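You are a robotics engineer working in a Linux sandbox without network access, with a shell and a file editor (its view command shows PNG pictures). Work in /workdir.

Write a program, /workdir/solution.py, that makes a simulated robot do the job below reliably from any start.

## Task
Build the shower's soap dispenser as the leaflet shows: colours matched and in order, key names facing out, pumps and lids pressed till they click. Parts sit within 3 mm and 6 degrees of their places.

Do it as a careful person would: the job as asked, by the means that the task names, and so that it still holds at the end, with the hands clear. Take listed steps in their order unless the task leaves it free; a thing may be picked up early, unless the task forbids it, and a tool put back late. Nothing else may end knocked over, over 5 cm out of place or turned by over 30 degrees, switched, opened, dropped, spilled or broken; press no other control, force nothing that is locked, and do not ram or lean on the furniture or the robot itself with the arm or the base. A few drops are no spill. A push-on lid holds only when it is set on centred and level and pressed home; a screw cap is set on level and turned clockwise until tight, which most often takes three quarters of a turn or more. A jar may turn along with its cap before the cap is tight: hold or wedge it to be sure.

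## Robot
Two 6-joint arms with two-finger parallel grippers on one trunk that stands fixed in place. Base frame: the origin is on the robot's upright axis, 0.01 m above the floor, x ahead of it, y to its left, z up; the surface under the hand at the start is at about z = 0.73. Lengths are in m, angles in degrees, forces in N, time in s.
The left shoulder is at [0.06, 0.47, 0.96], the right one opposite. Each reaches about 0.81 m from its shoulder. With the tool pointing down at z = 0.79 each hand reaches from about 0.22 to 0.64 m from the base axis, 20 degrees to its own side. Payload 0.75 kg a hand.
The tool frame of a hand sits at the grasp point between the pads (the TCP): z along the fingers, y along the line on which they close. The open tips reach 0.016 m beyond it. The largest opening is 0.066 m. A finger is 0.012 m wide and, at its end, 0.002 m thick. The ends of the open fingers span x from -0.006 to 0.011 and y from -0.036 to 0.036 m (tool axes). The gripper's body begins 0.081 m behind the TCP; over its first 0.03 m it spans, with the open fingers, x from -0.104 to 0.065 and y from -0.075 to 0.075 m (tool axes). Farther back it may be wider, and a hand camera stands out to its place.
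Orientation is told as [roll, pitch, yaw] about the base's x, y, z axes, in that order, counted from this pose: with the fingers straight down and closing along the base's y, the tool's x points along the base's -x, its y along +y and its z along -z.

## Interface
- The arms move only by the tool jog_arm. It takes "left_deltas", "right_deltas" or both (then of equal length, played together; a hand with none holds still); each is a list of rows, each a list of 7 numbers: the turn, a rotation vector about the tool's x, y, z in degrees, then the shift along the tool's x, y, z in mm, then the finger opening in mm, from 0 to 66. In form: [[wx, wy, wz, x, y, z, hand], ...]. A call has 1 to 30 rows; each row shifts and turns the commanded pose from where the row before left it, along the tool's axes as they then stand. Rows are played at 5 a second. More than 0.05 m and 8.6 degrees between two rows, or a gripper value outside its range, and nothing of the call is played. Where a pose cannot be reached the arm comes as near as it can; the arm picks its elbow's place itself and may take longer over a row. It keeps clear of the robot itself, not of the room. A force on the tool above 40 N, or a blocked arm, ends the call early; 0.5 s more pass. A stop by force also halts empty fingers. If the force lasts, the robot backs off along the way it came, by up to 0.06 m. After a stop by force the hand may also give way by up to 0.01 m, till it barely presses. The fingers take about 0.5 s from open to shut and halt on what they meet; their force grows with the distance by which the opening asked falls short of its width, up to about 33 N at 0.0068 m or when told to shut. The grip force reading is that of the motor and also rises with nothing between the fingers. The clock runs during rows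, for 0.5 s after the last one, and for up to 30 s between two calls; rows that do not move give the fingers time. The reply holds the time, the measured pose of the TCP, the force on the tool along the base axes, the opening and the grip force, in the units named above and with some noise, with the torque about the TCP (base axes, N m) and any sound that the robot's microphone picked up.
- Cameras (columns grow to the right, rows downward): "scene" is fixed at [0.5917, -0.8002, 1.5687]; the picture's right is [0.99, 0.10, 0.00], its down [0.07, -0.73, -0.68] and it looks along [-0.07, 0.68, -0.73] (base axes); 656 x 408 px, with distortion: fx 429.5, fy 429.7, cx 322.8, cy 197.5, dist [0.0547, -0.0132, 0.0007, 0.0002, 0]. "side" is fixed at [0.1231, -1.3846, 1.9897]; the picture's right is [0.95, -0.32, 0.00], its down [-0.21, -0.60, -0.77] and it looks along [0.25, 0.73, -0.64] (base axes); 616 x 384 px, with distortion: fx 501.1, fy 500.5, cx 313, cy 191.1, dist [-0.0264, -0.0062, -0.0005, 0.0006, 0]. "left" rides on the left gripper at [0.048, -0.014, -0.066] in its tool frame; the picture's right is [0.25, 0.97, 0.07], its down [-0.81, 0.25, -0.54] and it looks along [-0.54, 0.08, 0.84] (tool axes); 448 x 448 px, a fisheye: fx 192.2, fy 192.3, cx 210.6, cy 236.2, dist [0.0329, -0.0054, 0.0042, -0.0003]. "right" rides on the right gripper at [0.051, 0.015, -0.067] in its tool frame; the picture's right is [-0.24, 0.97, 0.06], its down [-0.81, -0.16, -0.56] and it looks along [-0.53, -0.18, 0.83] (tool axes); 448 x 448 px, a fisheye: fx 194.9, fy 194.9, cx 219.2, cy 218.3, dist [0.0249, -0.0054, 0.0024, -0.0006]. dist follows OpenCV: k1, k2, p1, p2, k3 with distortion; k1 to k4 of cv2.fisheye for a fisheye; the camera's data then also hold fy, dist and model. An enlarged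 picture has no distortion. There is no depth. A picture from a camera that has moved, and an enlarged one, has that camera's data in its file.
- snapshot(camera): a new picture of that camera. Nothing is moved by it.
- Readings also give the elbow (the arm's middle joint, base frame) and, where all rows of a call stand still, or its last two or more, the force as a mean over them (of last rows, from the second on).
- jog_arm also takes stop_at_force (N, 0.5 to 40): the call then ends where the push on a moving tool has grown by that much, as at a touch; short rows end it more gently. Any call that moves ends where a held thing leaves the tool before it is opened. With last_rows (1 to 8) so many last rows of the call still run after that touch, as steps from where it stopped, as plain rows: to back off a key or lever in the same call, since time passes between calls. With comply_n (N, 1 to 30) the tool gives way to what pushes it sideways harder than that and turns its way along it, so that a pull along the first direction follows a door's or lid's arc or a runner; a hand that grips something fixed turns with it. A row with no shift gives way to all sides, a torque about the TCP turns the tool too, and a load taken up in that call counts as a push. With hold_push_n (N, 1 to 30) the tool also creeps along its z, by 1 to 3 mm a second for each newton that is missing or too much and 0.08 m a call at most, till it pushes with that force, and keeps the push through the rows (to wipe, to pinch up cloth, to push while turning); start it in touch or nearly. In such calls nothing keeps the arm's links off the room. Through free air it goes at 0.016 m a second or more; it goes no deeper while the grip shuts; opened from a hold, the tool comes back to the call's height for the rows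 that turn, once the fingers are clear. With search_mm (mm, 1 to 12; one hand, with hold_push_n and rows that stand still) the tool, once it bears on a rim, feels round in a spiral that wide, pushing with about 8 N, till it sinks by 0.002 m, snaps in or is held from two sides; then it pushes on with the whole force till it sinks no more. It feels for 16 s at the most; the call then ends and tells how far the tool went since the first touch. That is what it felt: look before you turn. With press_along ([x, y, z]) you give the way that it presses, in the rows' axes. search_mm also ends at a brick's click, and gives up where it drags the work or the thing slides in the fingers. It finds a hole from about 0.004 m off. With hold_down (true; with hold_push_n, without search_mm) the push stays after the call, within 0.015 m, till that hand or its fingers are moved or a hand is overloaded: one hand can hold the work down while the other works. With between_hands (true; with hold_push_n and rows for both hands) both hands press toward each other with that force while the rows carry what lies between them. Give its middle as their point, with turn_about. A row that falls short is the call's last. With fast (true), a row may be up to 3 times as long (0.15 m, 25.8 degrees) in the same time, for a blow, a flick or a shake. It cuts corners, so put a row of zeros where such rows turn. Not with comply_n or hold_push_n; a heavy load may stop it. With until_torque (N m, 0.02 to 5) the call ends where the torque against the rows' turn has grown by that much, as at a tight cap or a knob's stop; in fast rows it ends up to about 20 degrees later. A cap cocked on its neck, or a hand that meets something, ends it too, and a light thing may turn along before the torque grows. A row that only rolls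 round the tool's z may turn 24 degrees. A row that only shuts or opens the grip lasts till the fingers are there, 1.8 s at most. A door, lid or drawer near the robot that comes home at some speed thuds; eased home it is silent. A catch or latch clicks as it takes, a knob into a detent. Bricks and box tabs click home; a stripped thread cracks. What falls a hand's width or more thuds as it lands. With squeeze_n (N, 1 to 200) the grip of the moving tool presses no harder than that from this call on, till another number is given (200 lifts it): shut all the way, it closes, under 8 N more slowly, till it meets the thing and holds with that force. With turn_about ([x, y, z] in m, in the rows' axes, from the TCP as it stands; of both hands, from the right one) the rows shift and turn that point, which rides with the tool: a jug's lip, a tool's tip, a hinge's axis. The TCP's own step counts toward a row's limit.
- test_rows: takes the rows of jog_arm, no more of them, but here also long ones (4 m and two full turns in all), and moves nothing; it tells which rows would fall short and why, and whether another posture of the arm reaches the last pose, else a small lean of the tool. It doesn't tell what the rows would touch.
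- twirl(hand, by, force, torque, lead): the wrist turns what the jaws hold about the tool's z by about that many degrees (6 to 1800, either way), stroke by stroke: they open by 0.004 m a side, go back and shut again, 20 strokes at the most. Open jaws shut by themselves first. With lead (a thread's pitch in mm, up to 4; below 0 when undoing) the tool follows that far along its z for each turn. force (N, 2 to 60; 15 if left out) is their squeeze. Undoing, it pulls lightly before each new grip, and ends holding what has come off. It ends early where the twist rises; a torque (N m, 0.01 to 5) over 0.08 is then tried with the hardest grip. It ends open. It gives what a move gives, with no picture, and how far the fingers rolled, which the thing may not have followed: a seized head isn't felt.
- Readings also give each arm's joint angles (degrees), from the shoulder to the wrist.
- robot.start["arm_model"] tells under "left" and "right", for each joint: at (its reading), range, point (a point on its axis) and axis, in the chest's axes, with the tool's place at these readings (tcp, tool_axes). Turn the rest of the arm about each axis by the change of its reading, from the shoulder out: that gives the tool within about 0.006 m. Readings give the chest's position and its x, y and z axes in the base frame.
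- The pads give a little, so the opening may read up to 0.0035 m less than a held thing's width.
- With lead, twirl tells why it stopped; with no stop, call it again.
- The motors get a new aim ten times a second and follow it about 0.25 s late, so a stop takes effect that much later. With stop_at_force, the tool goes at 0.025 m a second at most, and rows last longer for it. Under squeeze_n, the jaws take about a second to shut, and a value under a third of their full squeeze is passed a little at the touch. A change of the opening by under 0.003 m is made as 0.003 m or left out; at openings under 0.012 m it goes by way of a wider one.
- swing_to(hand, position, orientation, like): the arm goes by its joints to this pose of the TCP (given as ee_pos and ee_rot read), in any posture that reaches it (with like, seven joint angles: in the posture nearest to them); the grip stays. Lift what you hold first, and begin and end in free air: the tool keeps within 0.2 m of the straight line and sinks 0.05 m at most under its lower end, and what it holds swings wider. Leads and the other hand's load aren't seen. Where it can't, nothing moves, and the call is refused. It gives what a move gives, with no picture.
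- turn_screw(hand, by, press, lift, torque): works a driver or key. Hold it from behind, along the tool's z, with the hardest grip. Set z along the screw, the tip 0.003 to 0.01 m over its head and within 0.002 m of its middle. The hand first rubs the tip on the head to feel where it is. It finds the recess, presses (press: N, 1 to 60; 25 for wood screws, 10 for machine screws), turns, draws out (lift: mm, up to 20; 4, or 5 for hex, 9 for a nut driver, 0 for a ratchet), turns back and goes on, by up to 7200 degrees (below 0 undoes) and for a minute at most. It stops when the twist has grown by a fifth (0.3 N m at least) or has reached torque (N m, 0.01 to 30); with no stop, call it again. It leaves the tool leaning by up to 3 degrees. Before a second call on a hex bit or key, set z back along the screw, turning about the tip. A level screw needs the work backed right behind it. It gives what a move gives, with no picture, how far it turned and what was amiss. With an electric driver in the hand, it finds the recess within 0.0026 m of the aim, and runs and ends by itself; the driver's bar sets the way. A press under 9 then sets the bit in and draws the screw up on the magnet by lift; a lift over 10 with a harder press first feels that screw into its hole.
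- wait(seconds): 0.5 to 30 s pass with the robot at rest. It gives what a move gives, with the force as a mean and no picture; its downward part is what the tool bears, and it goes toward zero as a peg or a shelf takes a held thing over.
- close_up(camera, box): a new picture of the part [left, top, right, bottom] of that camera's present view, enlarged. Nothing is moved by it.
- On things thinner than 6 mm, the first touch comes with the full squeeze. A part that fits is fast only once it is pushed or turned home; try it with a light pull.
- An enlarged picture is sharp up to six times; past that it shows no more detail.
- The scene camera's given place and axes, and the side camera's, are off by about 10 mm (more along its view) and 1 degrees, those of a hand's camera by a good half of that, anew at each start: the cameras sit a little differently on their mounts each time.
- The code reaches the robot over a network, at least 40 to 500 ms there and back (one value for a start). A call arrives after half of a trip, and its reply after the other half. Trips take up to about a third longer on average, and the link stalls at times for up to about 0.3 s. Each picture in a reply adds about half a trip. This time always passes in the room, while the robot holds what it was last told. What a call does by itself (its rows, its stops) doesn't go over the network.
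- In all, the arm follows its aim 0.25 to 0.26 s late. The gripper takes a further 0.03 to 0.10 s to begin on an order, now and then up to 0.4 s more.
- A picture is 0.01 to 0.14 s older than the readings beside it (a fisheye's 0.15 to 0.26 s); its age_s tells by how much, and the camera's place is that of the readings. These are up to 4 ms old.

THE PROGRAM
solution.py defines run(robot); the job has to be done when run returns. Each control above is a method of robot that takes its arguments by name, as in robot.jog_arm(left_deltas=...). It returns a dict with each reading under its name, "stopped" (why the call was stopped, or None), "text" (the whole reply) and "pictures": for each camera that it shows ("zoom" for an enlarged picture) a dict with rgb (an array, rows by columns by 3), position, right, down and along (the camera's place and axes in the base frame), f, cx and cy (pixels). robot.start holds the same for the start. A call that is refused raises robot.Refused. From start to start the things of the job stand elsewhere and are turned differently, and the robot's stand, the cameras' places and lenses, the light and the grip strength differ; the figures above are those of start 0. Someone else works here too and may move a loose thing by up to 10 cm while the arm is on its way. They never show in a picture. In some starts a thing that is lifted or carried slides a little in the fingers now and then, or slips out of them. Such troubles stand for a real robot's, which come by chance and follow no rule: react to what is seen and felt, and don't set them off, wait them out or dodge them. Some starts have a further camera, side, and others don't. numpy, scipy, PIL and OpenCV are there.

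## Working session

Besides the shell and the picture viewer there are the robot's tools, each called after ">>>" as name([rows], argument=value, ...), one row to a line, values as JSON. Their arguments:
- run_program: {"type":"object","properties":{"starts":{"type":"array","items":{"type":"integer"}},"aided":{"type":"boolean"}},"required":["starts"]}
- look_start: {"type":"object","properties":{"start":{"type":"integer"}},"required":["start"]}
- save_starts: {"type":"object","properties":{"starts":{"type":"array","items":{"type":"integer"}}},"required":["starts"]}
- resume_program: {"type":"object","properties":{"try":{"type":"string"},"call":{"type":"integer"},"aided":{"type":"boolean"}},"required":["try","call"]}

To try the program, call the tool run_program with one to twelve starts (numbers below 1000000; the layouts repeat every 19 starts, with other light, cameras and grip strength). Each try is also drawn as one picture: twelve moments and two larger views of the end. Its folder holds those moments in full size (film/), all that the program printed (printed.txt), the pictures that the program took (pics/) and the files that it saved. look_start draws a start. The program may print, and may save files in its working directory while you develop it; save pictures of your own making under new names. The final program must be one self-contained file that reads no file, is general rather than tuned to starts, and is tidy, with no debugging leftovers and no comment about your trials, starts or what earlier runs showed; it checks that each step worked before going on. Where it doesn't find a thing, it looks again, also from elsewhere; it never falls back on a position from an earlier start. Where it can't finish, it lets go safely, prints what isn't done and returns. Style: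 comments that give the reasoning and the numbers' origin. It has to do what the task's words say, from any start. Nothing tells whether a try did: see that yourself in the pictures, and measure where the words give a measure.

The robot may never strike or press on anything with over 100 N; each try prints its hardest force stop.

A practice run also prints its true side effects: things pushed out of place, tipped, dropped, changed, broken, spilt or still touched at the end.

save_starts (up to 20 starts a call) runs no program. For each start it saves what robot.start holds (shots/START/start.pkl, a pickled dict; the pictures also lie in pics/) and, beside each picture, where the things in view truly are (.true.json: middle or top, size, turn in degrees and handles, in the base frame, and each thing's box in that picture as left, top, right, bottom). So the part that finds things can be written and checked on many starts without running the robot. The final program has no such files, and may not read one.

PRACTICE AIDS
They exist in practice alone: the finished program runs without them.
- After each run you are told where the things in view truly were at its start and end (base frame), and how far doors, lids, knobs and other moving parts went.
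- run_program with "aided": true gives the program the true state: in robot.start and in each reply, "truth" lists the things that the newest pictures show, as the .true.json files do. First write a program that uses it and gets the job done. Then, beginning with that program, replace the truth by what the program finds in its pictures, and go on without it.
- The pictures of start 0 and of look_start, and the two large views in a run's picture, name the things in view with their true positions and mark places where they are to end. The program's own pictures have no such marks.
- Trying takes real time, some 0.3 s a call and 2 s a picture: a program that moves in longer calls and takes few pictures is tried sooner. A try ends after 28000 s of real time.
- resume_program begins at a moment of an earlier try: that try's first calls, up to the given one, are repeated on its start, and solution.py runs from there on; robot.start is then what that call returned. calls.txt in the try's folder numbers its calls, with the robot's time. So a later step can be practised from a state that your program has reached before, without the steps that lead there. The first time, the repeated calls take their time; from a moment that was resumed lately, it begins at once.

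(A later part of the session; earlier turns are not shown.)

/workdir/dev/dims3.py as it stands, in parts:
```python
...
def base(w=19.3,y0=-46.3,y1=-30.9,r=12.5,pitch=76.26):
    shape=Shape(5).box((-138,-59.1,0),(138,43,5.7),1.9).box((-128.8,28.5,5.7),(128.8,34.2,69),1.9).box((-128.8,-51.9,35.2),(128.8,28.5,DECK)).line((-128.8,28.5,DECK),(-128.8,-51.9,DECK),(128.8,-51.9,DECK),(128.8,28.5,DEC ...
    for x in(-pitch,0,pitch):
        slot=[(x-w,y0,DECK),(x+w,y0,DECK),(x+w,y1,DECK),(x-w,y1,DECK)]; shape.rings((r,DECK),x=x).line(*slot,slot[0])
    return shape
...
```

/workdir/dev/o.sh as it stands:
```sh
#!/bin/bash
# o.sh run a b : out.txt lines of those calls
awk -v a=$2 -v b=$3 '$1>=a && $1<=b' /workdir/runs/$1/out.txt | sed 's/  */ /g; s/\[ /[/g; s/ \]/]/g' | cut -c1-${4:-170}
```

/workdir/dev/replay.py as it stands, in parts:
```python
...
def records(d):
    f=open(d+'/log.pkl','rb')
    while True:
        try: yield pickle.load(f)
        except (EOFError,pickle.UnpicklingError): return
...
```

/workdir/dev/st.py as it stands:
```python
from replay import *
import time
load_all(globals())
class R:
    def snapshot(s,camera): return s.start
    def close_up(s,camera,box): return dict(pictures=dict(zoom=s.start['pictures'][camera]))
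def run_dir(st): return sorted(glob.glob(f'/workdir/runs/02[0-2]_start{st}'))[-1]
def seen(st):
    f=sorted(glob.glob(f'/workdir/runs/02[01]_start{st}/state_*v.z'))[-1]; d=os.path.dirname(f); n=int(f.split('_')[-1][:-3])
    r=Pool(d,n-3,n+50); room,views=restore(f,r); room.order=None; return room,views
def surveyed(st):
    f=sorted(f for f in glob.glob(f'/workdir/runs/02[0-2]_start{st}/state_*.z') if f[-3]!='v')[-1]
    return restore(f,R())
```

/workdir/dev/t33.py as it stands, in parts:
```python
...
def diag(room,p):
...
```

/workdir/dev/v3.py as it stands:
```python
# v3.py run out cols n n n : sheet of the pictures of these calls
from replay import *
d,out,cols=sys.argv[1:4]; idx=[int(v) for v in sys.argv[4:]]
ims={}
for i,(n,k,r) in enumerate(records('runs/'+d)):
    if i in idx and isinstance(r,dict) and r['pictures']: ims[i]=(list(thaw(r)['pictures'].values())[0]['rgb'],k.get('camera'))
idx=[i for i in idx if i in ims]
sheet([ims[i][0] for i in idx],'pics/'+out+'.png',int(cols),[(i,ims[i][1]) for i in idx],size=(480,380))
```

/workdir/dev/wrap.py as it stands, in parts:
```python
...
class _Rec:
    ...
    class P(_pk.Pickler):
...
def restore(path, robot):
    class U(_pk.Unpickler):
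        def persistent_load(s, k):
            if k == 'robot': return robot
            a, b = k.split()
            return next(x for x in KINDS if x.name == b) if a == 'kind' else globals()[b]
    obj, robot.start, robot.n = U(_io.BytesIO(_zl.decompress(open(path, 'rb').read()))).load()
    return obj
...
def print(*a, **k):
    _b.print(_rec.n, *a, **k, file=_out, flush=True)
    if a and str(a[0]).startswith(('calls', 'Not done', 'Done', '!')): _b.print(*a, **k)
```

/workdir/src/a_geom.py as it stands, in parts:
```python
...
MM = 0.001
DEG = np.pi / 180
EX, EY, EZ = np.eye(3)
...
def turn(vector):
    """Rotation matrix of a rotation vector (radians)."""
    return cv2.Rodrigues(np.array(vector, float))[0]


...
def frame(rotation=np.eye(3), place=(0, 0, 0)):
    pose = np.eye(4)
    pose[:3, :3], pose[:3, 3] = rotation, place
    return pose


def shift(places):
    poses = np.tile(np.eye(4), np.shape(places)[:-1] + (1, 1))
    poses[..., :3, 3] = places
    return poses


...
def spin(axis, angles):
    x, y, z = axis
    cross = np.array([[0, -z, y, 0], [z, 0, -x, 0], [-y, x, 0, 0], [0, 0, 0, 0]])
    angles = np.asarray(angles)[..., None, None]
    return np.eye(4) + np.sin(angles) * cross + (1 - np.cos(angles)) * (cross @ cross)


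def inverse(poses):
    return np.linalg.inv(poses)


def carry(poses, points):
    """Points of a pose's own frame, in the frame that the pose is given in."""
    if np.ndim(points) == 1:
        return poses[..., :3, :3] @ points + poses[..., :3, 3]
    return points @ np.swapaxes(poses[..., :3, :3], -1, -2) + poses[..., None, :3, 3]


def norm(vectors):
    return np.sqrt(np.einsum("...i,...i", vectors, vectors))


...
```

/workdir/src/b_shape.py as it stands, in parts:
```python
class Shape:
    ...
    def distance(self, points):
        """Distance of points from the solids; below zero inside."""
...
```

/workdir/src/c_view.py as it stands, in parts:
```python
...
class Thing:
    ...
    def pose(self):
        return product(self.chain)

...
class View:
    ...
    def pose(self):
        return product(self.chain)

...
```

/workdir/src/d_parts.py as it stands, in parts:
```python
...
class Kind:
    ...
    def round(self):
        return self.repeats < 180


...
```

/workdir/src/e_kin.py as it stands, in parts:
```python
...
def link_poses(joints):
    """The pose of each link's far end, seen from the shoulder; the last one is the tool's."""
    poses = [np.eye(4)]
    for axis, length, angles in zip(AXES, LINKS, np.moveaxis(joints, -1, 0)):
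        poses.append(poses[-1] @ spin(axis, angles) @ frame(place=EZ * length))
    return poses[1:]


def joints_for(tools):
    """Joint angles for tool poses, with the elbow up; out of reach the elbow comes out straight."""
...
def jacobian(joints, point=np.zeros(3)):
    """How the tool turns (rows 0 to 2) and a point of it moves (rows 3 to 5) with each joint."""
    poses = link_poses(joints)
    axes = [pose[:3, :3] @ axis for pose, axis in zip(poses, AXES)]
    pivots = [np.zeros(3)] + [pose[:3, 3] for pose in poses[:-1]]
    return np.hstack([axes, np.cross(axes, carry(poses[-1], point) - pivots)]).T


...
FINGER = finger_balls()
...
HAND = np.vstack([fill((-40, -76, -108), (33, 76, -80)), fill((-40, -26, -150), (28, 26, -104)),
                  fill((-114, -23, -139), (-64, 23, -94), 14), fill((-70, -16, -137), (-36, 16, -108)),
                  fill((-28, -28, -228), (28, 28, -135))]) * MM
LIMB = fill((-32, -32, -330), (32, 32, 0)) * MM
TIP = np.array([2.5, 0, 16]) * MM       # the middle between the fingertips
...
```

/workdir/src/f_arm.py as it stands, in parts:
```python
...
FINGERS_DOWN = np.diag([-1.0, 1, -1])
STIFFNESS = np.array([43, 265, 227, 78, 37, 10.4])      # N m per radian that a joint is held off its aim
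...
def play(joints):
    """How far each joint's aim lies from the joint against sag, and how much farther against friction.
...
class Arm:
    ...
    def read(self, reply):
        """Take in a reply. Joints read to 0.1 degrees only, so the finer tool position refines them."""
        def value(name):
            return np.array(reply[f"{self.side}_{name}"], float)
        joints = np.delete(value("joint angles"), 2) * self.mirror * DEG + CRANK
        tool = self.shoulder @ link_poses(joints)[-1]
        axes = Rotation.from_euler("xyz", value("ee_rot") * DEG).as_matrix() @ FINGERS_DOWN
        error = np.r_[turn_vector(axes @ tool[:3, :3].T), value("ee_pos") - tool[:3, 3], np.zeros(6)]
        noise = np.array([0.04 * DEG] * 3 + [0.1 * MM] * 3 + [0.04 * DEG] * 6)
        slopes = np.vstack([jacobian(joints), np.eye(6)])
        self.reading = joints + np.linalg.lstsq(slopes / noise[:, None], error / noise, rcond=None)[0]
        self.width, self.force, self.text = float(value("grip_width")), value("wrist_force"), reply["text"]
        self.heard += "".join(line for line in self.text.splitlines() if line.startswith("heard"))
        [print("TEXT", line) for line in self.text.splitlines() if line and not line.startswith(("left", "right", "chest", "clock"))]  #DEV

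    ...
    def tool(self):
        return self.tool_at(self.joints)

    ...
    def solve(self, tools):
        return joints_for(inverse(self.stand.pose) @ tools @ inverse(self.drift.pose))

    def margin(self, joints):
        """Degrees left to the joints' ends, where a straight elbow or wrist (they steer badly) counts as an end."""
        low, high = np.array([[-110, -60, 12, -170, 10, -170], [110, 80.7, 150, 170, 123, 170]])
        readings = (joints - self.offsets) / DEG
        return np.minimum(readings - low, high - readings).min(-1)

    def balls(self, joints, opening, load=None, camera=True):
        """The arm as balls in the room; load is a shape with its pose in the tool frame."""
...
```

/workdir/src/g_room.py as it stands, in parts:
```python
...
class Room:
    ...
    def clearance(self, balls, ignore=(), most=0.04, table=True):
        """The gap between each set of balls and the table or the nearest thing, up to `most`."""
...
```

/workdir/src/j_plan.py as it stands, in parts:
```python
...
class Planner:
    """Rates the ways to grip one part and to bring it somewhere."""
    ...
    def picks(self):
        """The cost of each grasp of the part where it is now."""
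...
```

```bash
cd /workdir && dev/o.sh 028_start104 150 470 | grep -v " lower \| over \|pale\|identify" | head -70
```

```text
163 adjust 0.85 [0.35 0.39 0.49 0.49 0.51 0.51] [array([-0.004, 0.002, 0.002, 0.001, 0.002, -0.001, 0.]), array([-0.003, 0.01 , 0.001, 0. , 0. , -0.002, 0.])]
163 plan grey pump 3.8 moves 1 right grip 31 [0.5 1.3]
170 grey pump found [0.4 -0. 0. 0.1 0.9 0.8] 0.91
176 grip [-0.4 -0.5 -0.1] [-0. 0.3 0.1 -0.5 -0.3 0.] -1.4
185 look [-0. 0. -0. 0.4 1.7 44.1] moved [0.1 -0.4 0. -0.2 0.3 -0.1] [0.87, 0.88] 0.92
188 look [0. 0.2 0. -0.6 -1.1 22.] moved [0.1 -0.4 0. -0.1 0.2 -0.2] [0.81, 0.86] 0.89
199 look [0.3 -0.1 0. 0.3 -0.2 1.1] moved [-0.2 0.6 0. -0.3 0. -0.2] [0.81, 0.87] 0.92
199 sits grey pump [0.3 -0.1 0. 0.3 -0.2 1.1]
205 look [0. -0. -0. 0. 0. 0.] moved [0. 0. 0. 0. 0. 0.] [0.87] 0.87
210 press 10 [0.1 1.3 10.8] [-0.6 -1.3 1.] 
211 press 14 [0.8 2. 14.] [-1. -2.1 0.7] 
212 press 18 [12. 14.4 19.7] [-1. -2.2 0.7] 
213 press 22 [3.4 4.5 21.7] [-1.3 -2.5 0.8] 
214 press 26 [12.6 13.3 23.6] [-1.5 -3. 0.6] 
215 TEXT stops so far: 1, the hardest at 40 N
215 TEXT stopped in row 4 (right hand): the force on the tool passed its limit at 40 N (the readings are from after the stop); the commanded pose is now the measured one
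216 TEXT stops so far: 1, the hardest at 40 N
216 ! Setback: the right arm was stopped: stopped in row 4 (right hand): the force on the tool passed its limit at 40 N (the readings are from after the stop); the comman
217 TEXT stops so far: 1, the hardest at 40 N
218 TEXT stops so far: 1, the hardest at 40 N
219 TEXT stops so far: 1, the hardest at 40 N
219 plan grey pump 4.2 moves 1 right grip 32 [1.1 1.1]
220 TEXT stops so far: 1, the hardest at 40 N
221 TEXT stops so far: 1, the hardest at 40 N
223 TEXT stops so far: 1, the hardest at 40 N
224 TEXT stops so far: 1, the hardest at 40 N
225 grey pump found [0.3 0.1 -0. -0.2 -0.3 0.9] 0.87
226 TEXT stops so far: 1, the hardest at 40 N
227 TEXT stops so far: 1, the hardest at 40 N
228 TEXT stops so far: 1, the hardest at 40 N
229 TEXT stops so far: 1, the hardest at 40 N
230 TEXT stops so far: 1, the hardest at 40 N
231 TEXT stops so far: 1, the hardest at 40 N
232 TEXT stops so far: 1, the hardest at 40 N
232 grip [-1.1 -0.3 -1.] [0.1 0.5 -0.2 -1.2 -0.2 -1.] -1.7
233 TEXT stops so far: 1, the hardest at 40 N
234 TEXT stops so far: 1, the hardest at 40 N
235 TEXT stops so far: 1, the hardest at 40 N
237 TEXT stops so far: 1, the hardest at 40 N
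238 TEXT stops so far: 1, the hardest at 40 N
239 TEXT stops so far: 1, the hardest at 40 N
240 TEXT stops so far: 1, the hardest at 40 N
241 TEXT stops so far: 1, the hardest at 40 N
243 look [0.5 -0.1 -0. -0.3 0.9 44.7] moved [0. 0.1 0. -0. 0.3 0.5] [0.82, 0.87] 0.89
244 TEXT stops so far: 1, the hardest at 40 N
246 look [0.3 -0.4 -0. -0.7 0.9 19.5] moved [-0.2 0.1 0.2 -0.1 0.4 0.5] [0.78, 0.84] 0.88
247 TEXT stops so far: 1, the hardest at 40 N
248 TEXT stops so far: 1, the hardest at 40 N
249 TEXT stops so far: 1, the hardest at 40 N
250 TEXT stops so far: 1, the hardest at 40 N
251 TEXT stops so far: 1, the hardest at 40 N
252 TEXT stops so far: 1, the hardest at 40 N
253 TEXT stops so far: 1, the hardest at 40 N
254 TEXT stops so far: 1, the hardest at 40 N
255 TEXT stops so far: 1, the hardest at 40 N
256 TEXT stops so far: 1, the hardest at 40 N
257 TEXT stops so far: 1, the hardest at 40 N
258 TEXT stops so far: 1, the hardest at 40 N
259 TEXT stops so far: 1, the hardest at 40 N
260 TEXT stops so far: 1, the hardest at 40 N
261 TEXT stops so far: 1, the hardest at 40 N
262 TEXT stops so far: 1, the hardest at 40 N
263 TEXT stops so far: 1, the hardest at 40 N
264 TEXT stops so far: 1, the hardest at 40 N
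266 look [0.4 -0.4 -0. -0. 0.5 1.1] moved [0.6 0.5 0. -0.6 -0.2 -0.2] [0.8, 0.9] 0.91
266 sits grey pump [0.4 -0.4 -0. -0. 0.5 1.1]
267 TEXT stops so far: 1, the hardest at 40 N
268 TEXT stops so far: 1, the hardest at 40 N
269 TEXT stops so far: 1, the hardest at 40 N
270 TEXT stops so far: 1, the hardest at 40 N
```

```bash
cd /workdir && sed -i 's/("left", "right", "chest", "clock"))\]/("left", "right", "chest", "clock", "stops so far"))]/' src/f_arm.py && cat > dev/t40.py <<'E'
# t40.py run first last: commanded joints against read ones
from st import *
d=sys.argv[1]; a,b=map(int,sys.argv[2:4])
f=min(glob.glob(f'/workdir/runs/{d}/state_*.z'),key=lambda f:int(f.split('_')[-1][:-2])); r=R(); room=restore(f,r); n0=r.n if int(open(f'runs/{d}/out.txt').readline().split()[0])>=r.n else 0
cmd={s:link_poses(x.aim)[-1] for s,x in room.arms.items()}
for i,(n,k,rep) in enumerate(records('runs/'+d)):
    if i+n0>b: break
    if isinstance(rep,str): continue
    if n=='swing_to': s=k['hand']; cmd[s]=inverse(room.arms[s].shoulder)@frame(Rotation.from_euler('xyz',np.array(k['orientation'])*DEG).as_matrix()@FINGERS_DOWN,k['position'])
    if n!='jog_arm': continue
    s='left' if 'left_deltas' in k else 'right'; arm=room.arms[s]
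    for row in k[s+'_deltas']: cmd[s]=cmd[s]@frame(turn(np.array(row[:3])*DEG),np.array(row[3:6])*MM)
    if a<=i+n0<=b:
        arm.read(rep); aim=joints_for(cmd[s]); tau=jacobian(arm.reading).T@np.r_[rep[s+'_torque'],arm.force]
        print(i+n0,s[0],len(k[s+'_deltas']),'q',(arm.reading/DEG).round(1),'aim-q',((aim-arm.reading-play(arm.reading)[0])/DEG).round(2),'tau/K',(-tau/STIFFNESS/DEG).round(2),arm.force,'z',arm.tool[:3,2].round(2))
E
python3 dev/t40.py 028_start104 207 215; python3 dev/t40.py 028_start101 1011 1020;  python3 dev/t40.py 028_start107 1085 1090
```

```text
207 r 4 q [47.9 74.9 22.2  2.2 53.3 -7.6] aim-q [-0.33  1.09  0.45  0.31 -0.47 -0.05] tau/K [ 0.12  0.29  0.24  0.    0.6  -0.14] [1.1 1.1 1.7] z [ 0.32  0.38 -0.87]
208 r 5 q [47.9 74.9 21.8  2.2 53.8 -7.6] aim-q [ 0.    0.04  0.32  0.01 -0.51  0.04] tau/K [-0.14 -0.02 -0.08 -0.04 -0.49  0.16] [-1.6 -1.7  0.2] z [ 0.31  0.38 -0.87]
209 r 8 q [47.7 75.1 22.1  2.6 52.9 -7.5] aim-q [-0.2   1.27  1.41 -0.06 -1.15  0.18] tau/K [-0.39  1.41  0.97 -0.14  1.46  0.01] [0.6 1.2 9.5] z [ 0.32  0.39 -0.86]
210 r 4 q [47.6 74.7 22.6  2.7 53.4 -7.4] aim-q [-0.13  2.55  1.38 -0.27  1.15  0.12] tau/K [-0.7   1.72  1.22 -0.16  2.47 -0.03] [ 0.1  1.3 10.8] z [ 0.31  0.38 -0.87]
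211 r 4 q [47.6 74.8 22.4  2.7 53.8 -7.4] aim-q [-0.12  3.08  1.98 -0.23  1.35  0.11] tau/K [-0.64  2.22  1.59 -0.16  3.19 -0.03] [ 0.8  2.  14. ] z [ 0.31  0.38 -0.87]
212 r 4 q [47.6 74.7 22.5  2.7 53.7 -7.4] aim-q [-0.12  3.79  2.21 -0.24  2.06  0.11] tau/K [-0.49  3.49  2.99 -0.14  8.15  0.01] [12.  14.4 19.7] z [ 0.31  0.38 -0.87]
213 r 4 q [47.6 74.7 22.5  2.8 53.9 -7.4] aim-q [-0.09  4.37  2.71 -0.38  2.51  0.12] tau/K [-0.34  3.51  2.6  -0.11  5.62  0.14] [ 3.4  4.5 21.7] z [ 0.3   0.38 -0.87]
214 r 4 q [47.6 74.7 22.4  2.7 54.1 -7.4] aim-q [-0.1   4.97  3.12 -0.3   2.96  0.13] tau/K [ 0.51  4.14  3.44 -0.01  9.19  0.41] [12.6 13.3 23.6] z [ 0.3   0.38 -0.88]
TEXT stopped in row 4 (right hand): the force on the tool passed its limit at 40 N (the readings are from after the stop); the commanded pose is now the measured one
215 r 4 q [47.6 74.7 22.4  2.7 54.  -7.4] aim-q [-0.13  5.57  3.54 -0.32  3.66  0.11] tau/K [ 0.57  0.55  0.44  0.04  0.93 -0.42] [2.  1.5 3.5] z [ 0.3   0.38 -0.87]
1011 r 4 q [43.8 54.4 38.2 -2.5 68.4  1.7] aim-q [ 0.28  0.91  0.78 -0.28 -0.54  0.43] tau/K [-0.47  0.34  0.31 -0.06  0.64  0.24] [1.  1.6 2.7] z [ 0.26  0.22 -0.94]
1012 r 5 q [43.8 54.3 38.3 -2.7 68.3  1.7] aim-q [ 0.01  0.01 -0.04  0.2   0.08  0.01] tau/K [-1.2   0.01  0.3  -0.17  1.73  0.16] [3.7 5.4 0. ] z [ 0.26  0.22 -0.94]
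1013 r 7 q [43.8 54.3 39.  -2.4 67.   1.9] aim-q [ 0.33  1.09  1.03 -0.06 -0.19  0.26] tau/K [0.04 1.09 0.68 0.05 0.36 0.23] [-1.1 -1.2  8.3] z [ 0.26  0.23 -0.94]
1014 r 7 q [43.9 54.2 39.2 -2.6 66.6  2. ] aim-q [ 0.23  1.19  1.28 -0.19 -0.26  0.17] tau/K [ 0.67  1.29  1.14  0.18  2.39 -0.38] [4.4 3.2 9.6] z [ 0.27  0.24 -0.93]
1015 r 4 q [43.9 54.5 38.5 -2.6 69.2  2.1] aim-q [ 0.17  2.08  1.58 -0.13 -0.17  0.06] tau/K [-0.    1.44  0.68  0.05 -0.81  0.2 ] [-4.9 -4.7 11.1] z [ 0.24  0.21 -0.95]
1016 r 4 q [43.9 54.3 39.  -2.8 68.5  2.1] aim-q [0.17 2.84 1.7  0.09 0.52 0.06] tau/K [-0.22  2.38  1.88  0.06  3.03  0.03] [ 3.5  3.6 18. ] z [ 0.25  0.21 -0.94]
1017 r 4 q [43.9 54.3 38.9 -2.8 69.   2.1] aim-q [0.16 3.39 2.19 0.06 0.45 0.03] tau/K [0.18 2.73 1.68 0.14 0.76 0.11] [-3.1 -3.3 20.8] z [ 0.25  0.21 -0.95]
1018 r 4 q [44.  54.3 39.  -2.9 69.1  2.2] aim-q [ 0.1   3.89  2.44  0.17  0.78 -0.07] tau/K [0.43 3.35 2.37 0.25 2.85 0.2 ] [ 1.   0.1 25.1] z [ 0.24  0.21 -0.95]
1019 r 4 q [44.  54.3 39.  -2.8 69.2  2.2] aim-q [ 0.11  4.44  2.95  0.09  0.9  -0.04] tau/K [-1.23  3.89  2.8  -0.02  3.47  0.05] [ 0.6  2.6 29.4] z [ 0.24  0.21 -0.95]
1020 r 4 q [44.  54.3 39.  -2.7 69.2  2.2] aim-q [ 0.11  5.01  3.26  0.05  1.3  -0.03] tau/K [0.38 4.36 3.11 0.26 3.71 0.03] [ 1.7  0.9 33. ] z [ 0.24  0.21 -0.95]
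1085 l 5 q [-21.9  29.9  77.5  -4.   72.6  -6.9] aim-q [-0.23  0.62  0.92 -0.09 -0.65  0.24] tau/K [-0.36  0.17  0.13 -0.   -0.04  0.35] [0.3 0.4 1.9] z [-0.01 -0.01 -1.  ]
1086 l 5 q [-21.8  29.9  77.5  -4.2  72.4  -6.7] aim-q [ 0.2   0.74  1.26 -0.06 -0.98  0.06] tau/K [ 0.06  0.69  0.45  0.05 -0.48  0.22] [-0.9  0.2  7.6] z [-0.01 -0.01 -1.  ]
1087 l 4 q [-21.8  29.8  77.7  -4.2  72.3  -6.7] aim-q [ 0.2   1.55  1.34 -0.03 -0.18  0.04] tau/K [ 0.18  1.16  0.86  0.2  -0.04  0.25] [-0.6 -0.2 12.1] z [-0.01 -0.01 -1.  ]
1088 l 4 q [-21.8  29.8  77.7  -4.2  72.3  -6.7] aim-q [ 0.2   1.91  1.62 -0.02 -0.23  0.05] tau/K [0.58 1.52 1.2  0.27 0.17 0.16] [ 0.1 -1.2 16. ] z [-0.01 -0.01 -1.  ]
1089 l 4 q [-21.8  29.8  77.7  -4.2  72.2  -6.7] aim-q [ 0.19  2.32  1.89 -0.01 -0.21  0.04] tau/K [0.05 1.93 1.64 0.25 0.66 0.48] [ 2.3 -1.3 20.4] z [-0.01 -0.01 -1.  ]
TEXT heard: snap
1090 l 4 q [-21.8  29.8  77.9  -4.2  72.   -6.7] aim-q [ 0.2   2.71  2.02 -0.   -0.04  0.04] tau/K [ 0.83  2.13  1.65  0.35  0.2  -0.08] [-0.3 -1.4 22.3] z [-0.01 -0.01 -1.  ]
```

```bash
cd /workdir && cat dev/t33.py; cat > dev/t41.py <<'E'
from st import *
room=restore('/workdir/runs/028_start104/state_163.z',R())
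B=inverse(room.base.pose)
print(room.base.pose[:3,3],[ (a.offsets/DEG).round(1) for a in room.arms.values()])
for p in room.parts: 
    if norm(p.middle-[.609,.031,.757])<.25: print(p,(carry(B,p.middle)/MM).round())
part=min(room.parts,key=lambda p:norm(p.middle-[.609,.031,.757]))
for ign in ((),room.parts):
  for k in range(4):
    t=time.time(); P=Planner(room,part,ign); c=P.picks(); print(len(ign),c.reshape(2,-1).min(1).round(1),P.flaws[P.flaws>0].round(1),round(time.time()-t,1))
E
python3 dev/t41.py; python3 dev/v3.py 028_start104 a2 2 $(seq 95 125) | head -0; cat > dev/s2.py <<'E'
# s2.py run : attempts per kind
import sys,glob,re,collections
A=collections.defaultdict(list)
for d in sorted(glob.glob(f'/workdir/runs/{sys.argv[1]}*')):
    n=0
    for l in open(d+'/out.txt'):
        w=l.split()
        if w[1]=='plan': n=0
        if w[1]=='over': n+=1
        if w[1]=='sits' and n: A[w[3]].append(n); n=0
for k,v in A.items(): print(k,sorted(collections.Counter(v).items()))
E
python3 dev/s2.py 028
```

```text
from st import *
import st as S
S.print=lambda *a:0
def hits(room,p,b):
    nm=lambda x: str(x) if isinstance(x,Part) else 'base' if x is room.base else 'leaf' if x is room.leaflet else 'plat' if x is room.platform else 'fence'
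    return {n:round(g) for n,g in [('table',(b[:,2]-b[:,3]-room.table).min()*1000)]+[(nm(x),(x.shape.distance(carry(inverse(x.pose),b[:,:3]))-b[:,3]).min()*1000) for x in room.things+[room.fence] if x is not p] if g<1.5}
def diag(room,p):
    pl=Planner(room,p); arm=min(room.arms.values(),key=lambda a:norm(p.middle-a.shoulder[:3,3])); d=p.middle-arm.shoulder[:3,3]
    ax=p.pose[:3,2] if p.kind.name=='pump' else p.pose[:3,0]
    o='d%.3f rel yaw %.0f base %s '%(norm(d[:2]),(np.arctan2(ax[1],ax[0])-np.arctan2(d[1],d[0]))/DEG%180,carry(inverse(room.base.pose),p.middle)[:2].round(3))
    for arm in room.arms.values():
        c,t=pl.stances(arm,p.pose,True); ok=c<30
        if ok.any():
            i=c.argmin(); o+=f'{arm.side[0]} ik{np.flatnonzero(ok).tolist()[:12]} '.replace(', ',',')+str(hits(room,p,arm.balls(arm.solve(t[i]),min(pl.widths[i]+SPARE,WIDEST))))
    return o
if __name__=='__main__':
  for st in map(int,sys.argv[1:]):
    room=surveyed(st)
    for p in room.parts:
        e=effort(room,p,room.loose)
        if e>2.6: P(st,p,round(e,1),diag(room,p))
[ 0.51075124 -0.02230378  0.73526339] [array([ 1. ,  0. , -0.1, -3.5,  0.3,  0.7]), array([ 0.4, -0.5, -0.2, -1.1,  0.1,  4.5])]
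green lid [-225.  -51.   15.]
green tank [-288.   98.   46.]
orange tank [ 7. 83. 46.]
blue valve [150.  67.  12.]
grey pump [-67.  90.  19.]
0 [30. 30.] [] 1.1
0 [30. 30.] [] 1.1
0 [30. 30.] [] 1.1
0 [30. 30.] [] 1.1
19 [30. 30.] [] 1.0
19 [30. 30.] [] 1.0
19 [30. 30.] [] 1.0
19 [30. 30.] [] 1.0
pump [(1, 15), (2, 8), (3, 1), (4, 1), (6, 1), (10, 1)]
valve [(1, 18), (3, 2), (4, 1)]
key [(1, 15), (2, 3), (3, 1), (4, 2)]
tank [(1, 20), (6, 1)]
strainer [(1, 21)]
lid [(1, 19), (2, 5)]
bar [(1, 6), (3, 1)]
```

```bash
cd /workdir && cat > dev/t41.py <<'E'
from t33 import *
room=restore('/workdir/runs/028_start104/state_163.z',R())
B=inverse(room.base.pose)
part=min(room.parts,key=lambda p:norm(p.middle-[.609,.031,.757]))
P(diag(room,part),part.middle,np.arctan2(room.base.pose[1,0],room.base.pose[0,0])/DEG, carry(room.base.pose,np.array([-.12,0,0])))
P(room.robot.start['arm_model']['left']['range'])
arm=room.arms['left']; rng=np.random.default_rng(0); N=60000
az,tilt,roll=rng.uniform((-120,10,-180),(30,80,180),(N,3)).T
T=shift(part.middle)@spin(EZ,az*DEG)@spin(EY,np.pi-tilt*DEG)@spin(EZ,roll*DEG)@shift(-TIP+.004*EZ)
q=arm.solve(T); m=arm.margin(q); ok=np.flatnonzero((m>0)&(abs(T[:,2,1])<.6))[:3000]
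g=room.clearance(arm.balls(q[ok],.055),room.parts)
cl=(np.arctan2(T[ok,1,1],T[ok,0,1])-np.arctan2(part.pose[1,2],part.pose[0,2]))/DEG%180
for a in range(0,180,10):
    s=(cl//10==a//10)
    if s.any():
        f=s&(g>0.002)
        P(a,s.sum(),f.sum(),*( [np.round([az[ok][i],tilt[ok][i],roll[ok][i],T[ok][i,2,1]*57,g[i]*1000,m[ok][i]]) for i in [np.flatnonzero(f)[abs(T[ok][f,2,1]).argmin()]]] if f.any() else []))
E
python3 dev/t41.py; ls runs/028_start104/film | head -20
```

```text
d0.703 rel yaw 160 base [-0.067  0.09 ] l ik[12,13,14,15,16,20,21,22,23] {'base': -16} [0.60943731 0.03084224 0.75454278] -98.56512027843594 [0.52862324 0.09635788 0.73526339]
[[-175.0, 175.0], [-104.0, 70.0], [0.0, 0.0], [2.0, 178.0], [-175.0, 175.0], [-105.0, 126.0], [-175.0, 175.0]]
0 31 0
10 17 0
20 27 0
30 31 0
40 43 0
50 87 0
60 146 0
70 189 0
80 308 0
90 384 0
100 329 0
110 344 0
120 307 0
130 276 0
140 211 0
150 138 0
160 82 0
170 50 0
00_0s.png
01_40s.png
02_66s.png
03_119s.png
04_171s.png
05_248s.png
06_316s.png
07_447s.png
08_621s.png
09_819s.png
10_912s.png
11_1036s.png
```

```bash
cd /workdir && cat > dev/t41.py <<'E'
from t33 import *
room=restore('/workdir/runs/028_start104/state_163.z',R())
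part=min(room.parts,key=lambda p:norm(p.middle-[.609,.031,.757])); P(part.pose[:3,2])
arm=room.arms['left']; rng=np.random.default_rng(0); N=100000
nF=2*len(FINGER); names=['finger']*nF+['hand %s'%(b/MM).round() for b in HAND]+['cam']*3+['fore%d'%i for i in range(len(LIMB))]+['upper']*len(LIMB)
for h in (5,15,25,35,44):
  az,tilt,roll=rng.uniform((-120,10,-180),(30,80,180),(N,3)).T
  T=shift(carry(part.pose,h*MM*EZ))@spin(EZ,az*DEG)@spin(EY,np.pi-tilt*DEG)@spin(EZ,roll*DEG)@shift(-TIP+.002*EZ)
  cl=(np.arctan2(T[:,1,1],T[:,0,1])-np.arctan2(part.pose[1,2],part.pose[0,2]))/DEG%180-90
  q=arm.solve(T); m=arm.margin(q); ok=np.flatnonzero((m>0)&(abs(T[:,2,1])<.5)&(abs(cl)<40))[:3000]
  b=arm.balls(q[ok],.048); g=room.clearance(b,room.parts)
  for i in g.argsort()[::-1][:3]:
    d=np.minimum(room.base.shape.distance(carry(inverse(room.base.pose),b[i,:,:3])),b[i,:,2]-room.table)-b[i,:,3]
    P(h,(g>0).sum(),'az tilt roll lean askew gap margin',np.round([az[ok][i],tilt[ok][i],roll[ok][i],T[ok][i,2,1]*57,cl[ok][i],g[i]*1000,m[ok][i]]),names[d.argmin()],(q[ok][i]/DEG).round())
E
python3 dev/t41.py
```

```text
[ 0.51709371 -0.85591959  0.00396858]
5 0 az tilt roll lean askew gap margin [-77.  40. -49. -28.  23.  -3.   0.] cam [-30.  80.  27. -38.  50.  18.]
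5 0 az tilt roll lean askew gap margin [-73.  35. -39. -21.  20.  -5.   0.] finger [-31.  80.  25. -29.  51.  16.]
5 0 az tilt roll lean askew gap margin [-75.  39. -43. -24.  20.  -6.   1.] hand [ 19. -41. -94.  18.] [-30.  79.  28. -36.  48.  20.]
15 0 az tilt roll lean askew gap margin [-65.  35. -48. -24.  36.  -3.   1.] cam [-33.  80.  26. -24.  46.  -4.]
15 0 az tilt roll lean askew gap margin [-66.  35. -49. -25.  36.  -4.   0.] cam [-33.  81.  25. -26.  47.  -3.]
15 0 az tilt roll lean askew gap margin [-69.  38. -55. -28.  38.  -4.   1.] cam [-32.  80.  27. -30.  46.  -2.]
25 0 az tilt roll lean askew gap margin [-69.  41. 133.  27.  29.  -1.   0.] finger [ -32.   80.   29.  -36.   43. -169.]
25 0 az tilt roll lean askew gap margin [-60.  40. -47. -27.  38.  -2.   3.] hand [   5.   -3. -127.   29.] [-34.  78.  32. -28.  36.  -3.]
25 0 az tilt roll lean askew gap margin [-70.  41. 134.  27.  27.  -2.   1.] finger [ -32.   80.   29.  -37.   43. -167.]
35 0 az tilt roll lean askew gap margin [-60.  44. -45. -28.  35.  -6.   2.] cam [-34.  79.  33. -34.  33.   4.]
35 0 az tilt roll lean askew gap margin [-63.  40. 151.  18.  19.  -6.   0.] hand [ -17.    3. -127.   29.] [ -34.   80.   28.  -30.   39. -162.]
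35 0 az tilt roll lean askew gap margin [-58.  44. -45. -28.  37.  -6.   3.] hand [ 19.  21. -94.  18.] [-34.  78.  34. -32.  31.   1.]
44 0 az tilt roll lean askew gap margin [-56.  46. -43. -28.  36. -10.   1.] hand [   0.    0. -163.   35.] [-35.  79.  32. -32.  29.   1.]
44 0 az tilt roll lean askew gap margin [-59.  44. 158.  15.  16. -11.   1.] hand [ -17.    3. -127.   29.] [ -35.   80.   31.  -32.   32. -155.]
44 0 az tilt roll lean askew gap margin [-56.  45. -39. -26.  33. -11.   1.] hand [   0.    0. -163.   35.] [-35.  79.  32. -31.  29.   4.]
```

```bash
cd /workdir && wc -l src/*.py && cat src/a_geom.py src/d_parts.py
```

```text
    86 src/a_geom.py
   153 src/b_shape.py
   271 src/c_view.py
   114 src/d_parts.py
    59 src/e_kin.py
   199 src/f_arm.py
   208 src/g_room.py
    99 src/h_calib.py
   233 src/i_find.py
   220 src/j_plan.py
   277 src/k_hand.py
   139 src/l_job.py
  2058 total
import contextlib
import dataclasses
import functools
import itertools

import cv2
import numpy as np
from scipy.sparse.csgraph import dijkstra
from scipy.spatial import KDTree
from scipy.spatial.distance import cdist
from scipy.spatial.transform import Rotation

MM = 0.001
DEG = np.pi / 180
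EX, EY, EZ = np.eye(3)


class Trouble(Exception):
    """A step did not work; the text tells what was seen or felt."""


# ---------------------------------------------------------------- geometry
# A pose is a 4 x 4 matrix. Most of these functions also take stacks of poses.

def turn(vector):
    """Rotation matrix of a rotation vector (radians)."""
    return cv2.Rodrigues(np.array(vector, float))[0]


def turn_vector(matrix):
    return Rotation.from_matrix(matrix[..., :3, :3]).as_rotvec()


def frame(rotation=np.eye(3), place=(0, 0, 0)):
    pose = np.eye(4)
    pose[:3, :3], pose[:3, 3] = rotation, place
    return pose


def shift(places):
    poses = np.tile(np.eye(4), np.shape(places)[:-1] + (1, 1))
    poses[..., :3, 3] = places
    return poses


def rise(heights):
    return shift(np.multiply.outer(heights, EZ))


def spin(axis, angles):
    x, y, z = axis
    cross = np.array([[0, -z, y, 0], [z, 0, -x, 0], [-y, x, 0, 0], [0, 0, 0, 0]])
    angles = np.asarray(angles)[..., None, None]
    return np.eye(4) + np.sin(angles) * cross + (1 - np.cos(angles)) * (cross @ cross)


def inverse(poses):
    return np.linalg.inv(poses)


def carry(poses, points):
    """Points of a pose's own frame, in the frame that the pose is given in."""
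    if np.ndim(points) == 1:
        return poses[..., :3, :3] @ points + poses[..., :3, 3]
    return points @ np.swapaxes(poses[..., :3, :3], -1, -2) + poses[..., None, :3, 3]


def norm(vectors):
    return np.sqrt(np.einsum("...i,...i", vectors, vectors))


def unit(vectors):
    return vectors / (norm(vectors)[..., None] + 1e-12)


def difference(start, end):
    """Turn and shift that lead from one pose to another, in the axes of the first."""
    step = inverse(start) @ end
    return np.concatenate([turn_vector(step), step[..., :3, 3]], axis=-1)


def lattice(reach, step, first=EX, second=EY):
    """Offsets on a square grid in a plane, up to reach from its middle."""
    steps = np.arange(-int(reach / step), int(reach / step) + 1) * step
    offsets = (steps[:, None, None] * first + steps[:, None] * second).reshape(-1, 3)
    return offsets[norm(offsets) <= reach]


# ---------------------------------------------------------------- the dispenser's parts
# Sizes in mm, measured in enlarged pictures. All parts share one scale, which is found at the start.
# Each part's frame is under its middle as it sits in the dispenser: x to the right, y to the back, z up.
DECK, PITCH = 49.6, 76.26


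def base_shape():
    shape = Shape(5).box((-138, -59.1, 0), (138, 43, 5.7), 1.9).box((-128.8, 28.5, 5.7), (128.8, 34.2, 69), 1.9)
    shape.box((-128.8, -51.9, 35.2), (128.8, 28.5, DECK)).box((-128.8, -33, 5.7), (128.8, 28.5, 37))
    shape.line((-128.8, 28.5, DECK), (-128.8, -51.9, DECK), (128.8, -51.9, DECK), (128.8, 28.5, DECK))
    shape.line((-128.8, -51.9, 35.2), (128.8, -51.9, 35.2))
    for x in (-PITCH, 0, PITCH):
        slot = [(x - 19.2, -46.4, DECK), (x + 19.2, -46.4, DECK), (x + 19.2, -30.7, DECK), (x - 19.2, -30.7, DECK)]
        shape.rings((12.5, DECK), x=x).line(*slot, slot[0])
    for x in (-120.1, 120.1):
        shape.cone((6.5, DECK), (6.5, 182.2), x=x).cone((3.75, 182.2), (3.75, 198.3), x=x)
        shape.cone((3.75, 198.3), (2.3, 201.3), x=x).rings((6.5, 182.2), (2.3, 201.3), x=x)
    return shape


def leaflet_shape():
    """The card, upright and facing -y; the solid takes in the flap that props it."""
    shape = Shape(12).box((-207, 0.5, 0), (207, 250, 298))
    return shape.line((-207, 0, 0), (207, 0, 0), (207, 0, 298), (-207, 0, 298), (-207, 0, 0))


def turned(spacing, *sections):
    """A turned part from its sections, each a run of (radius, z) corners."""
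    shape = Shape(spacing)
    for section in sections:
        for low, high in zip(section, section[1:]):
            shape.cone(low, high)
    return shape


def part_shapes():
    pump = turned(2.5, [(11.1, 0), (12.4, 1.3), (12.4, 17)], [(19.05, 17), (19.05, 37.1), (18.2, 38)],
                  [(13.3, 38), (13.3, 49.5)])
    pump.rings((11.1, 0), (12.4, 1.3), (12.4, 17), (19.05, 17), (19.05, 22.7), (19.05, 26.6), (19.05, 37.1),
               (18.2, 38), (13.3, 38), (13.3, 49.5), (8.9, 49.5))
    valve = turned(2, [(7.3, 0), (7.3, 9.3)], [(11.4, 9.3), (11.4, 11.2)], [(6.4, 11.2), (6.4, 22), (4.7, 24.5)])
    valve.rings((7.2, 0), (11.4, 9.3), (11.4, 11.2), (6.4, 11.2), (4.7, 24.5))
    key = Shape(2.5).box((-23.8, -9.55, 9.8), (23.8, 9.55, 37.8), 2.85).box((-19.15, -7.3, 0), (19.15, 7.3, 11), 0)
    tank = turned(4, [(24.8, 0), (24.8, 90.6)])
    tank.rings((22.4, 90.6), *[(24.8, z) for z in (0, 11.4, 32.1, 51.2, 70.3, 90.6)])
    strainer = turned(3, [(17.1, 0), (20.4, 21)], [(24.3, 21), (24.3, 23.85)], [(6.1, 23.85), (6.1, 35.3), (5.1, 36.7)])
    strainer.rings((17.1, 0), (24.3, 21), (24.3, 23.85), (19.4, 23.85), (6.1, 35.3), (5.1, 36.7))
    lid = turned(3, [(27.9, 0), (27.9, 27.7), (26.8, 28.8)]).rings((27.9, 0), (27.9, 27.7), (26.8, 28.8))
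    bar = Shape(5).box((-108, -9.7, 0), (108, 9.7, 13.4), 0.7)
    for x in (-120.1, 120.1):
        bar.cone((12.9, 0), (12.9, 13.4), x=x).rings((12.9, 0), (12.9, 13.4), (4.5, 0), (4.5, 13.4), x=x)
    return dict(pump=pump, valve=valve, key=key, tank=tank, strainer=strainer, lid=lid, bar=bar)


SOAPS = ("green", "orange", "purple")


@dataclasses.dataclass(eq=False)
class Kind:
    name: str
    colours: tuple
    on: str             # what carries it
    seat: tuple         # y and z of its place on the base
    entry: float        # how far above its place it meets the narrow part of its seat
    clear: float        # how far above its place it is free of its seat
    holds: list         # where to grip: height, width, axis of closing, and how far short of the fingertips
    tumbles: tuple      # the turns about its x, in degrees, in which it can lie on a table; the usual one first
    repeats: int = 10   # the turn about its z, in degrees, that leaves it the same
    press: tuple = ()   # where the fingertips push it till it clicks, given like a hold

    @property
    def round(self):
        return self.repeats < 180


# In the order of the leaflet's steps.
KINDS = (
    Kind("pump", ("grey",), "base", (0, 33.1), 17, 17, [(29, 38.1, EY, 8), (24.75, 49.5, EZ, 13)], (90, 0, 180),
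         press=(38, 26.6, EY, -3)),
    Kind("valve", ("blue",), "pump", (0, 73.3), 9.3, 9.3, [(19, 12.8, EY, 4)], (0, 66, 118)),
    Kind("key", SOAPS, "base", (-38.55, 40), 9.6, 9.6, [(26, 18.9, EY, 11), (26, 47.6, EX, 11)], (0, 90, 180, 270), 360),
    Kind("tank", SOAPS, "pump", (0, 71.4), 11.5, 26, [(68, 49.6, EY, 14)], (0, 90)),
    Kind("strainer", ("grey",), "tank", (0, 140.7), 10, 21, [(31.7, 12.2, EY, 4), (11, 37.6, EY, 6)], (0, 71, 146)),
    Kind("lid", SOAPS, "tank", (0, 152), 12.5, 25, [(17, 55.8, EY, 12)], (0, 90, 180), press=(28.8, 0, EY, -4)),
    Kind("bar", ("grey",), "base", (0, 182.2), 19, 19, [(9, 19.4, EY, 4)], (0, 90), 180))


class Part(Thing):
    flaw = 0.0      # above zero while it is held in a grip that only serves for carrying

    def __init__(self, kind, colour, shape, pose):
        super().__init__(shape, pose)
        self.kind, self.colour, self.seated, self.views = kind, colour, False, []

    @property
    def turnable(self):
        """Whether a turn about the upright would show."""
        return not self.kind.round or abs(self.pose[2, 2]) < 0.98

    def __str__(self):
        return f"{self.colour} {self.kind.name}"


def resting_poses(kind, shape, tumbles, step):
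    """The part lying with its middle over a table's origin, in these tumbles and turned in steps of degrees."""
    poses = []
    for tumble in tumbles:
        pose = spin(EX, tumble * DEG) @ shift(-shape.bounds.mean(0))
        outermost = shape.points if kind.round else np.array(list(itertools.product(*shape.bounds.T)))
        yaws = np.arange(0, 360 if tumble % 180 else 1 if kind.round else 180, step)    # till its outline repeats
        poses.extend(spin(EZ, yaws * DEG) @ rise(-carry(pose, outermost)[:, 2].min()) @ pose)
    return np.array(poses)
```

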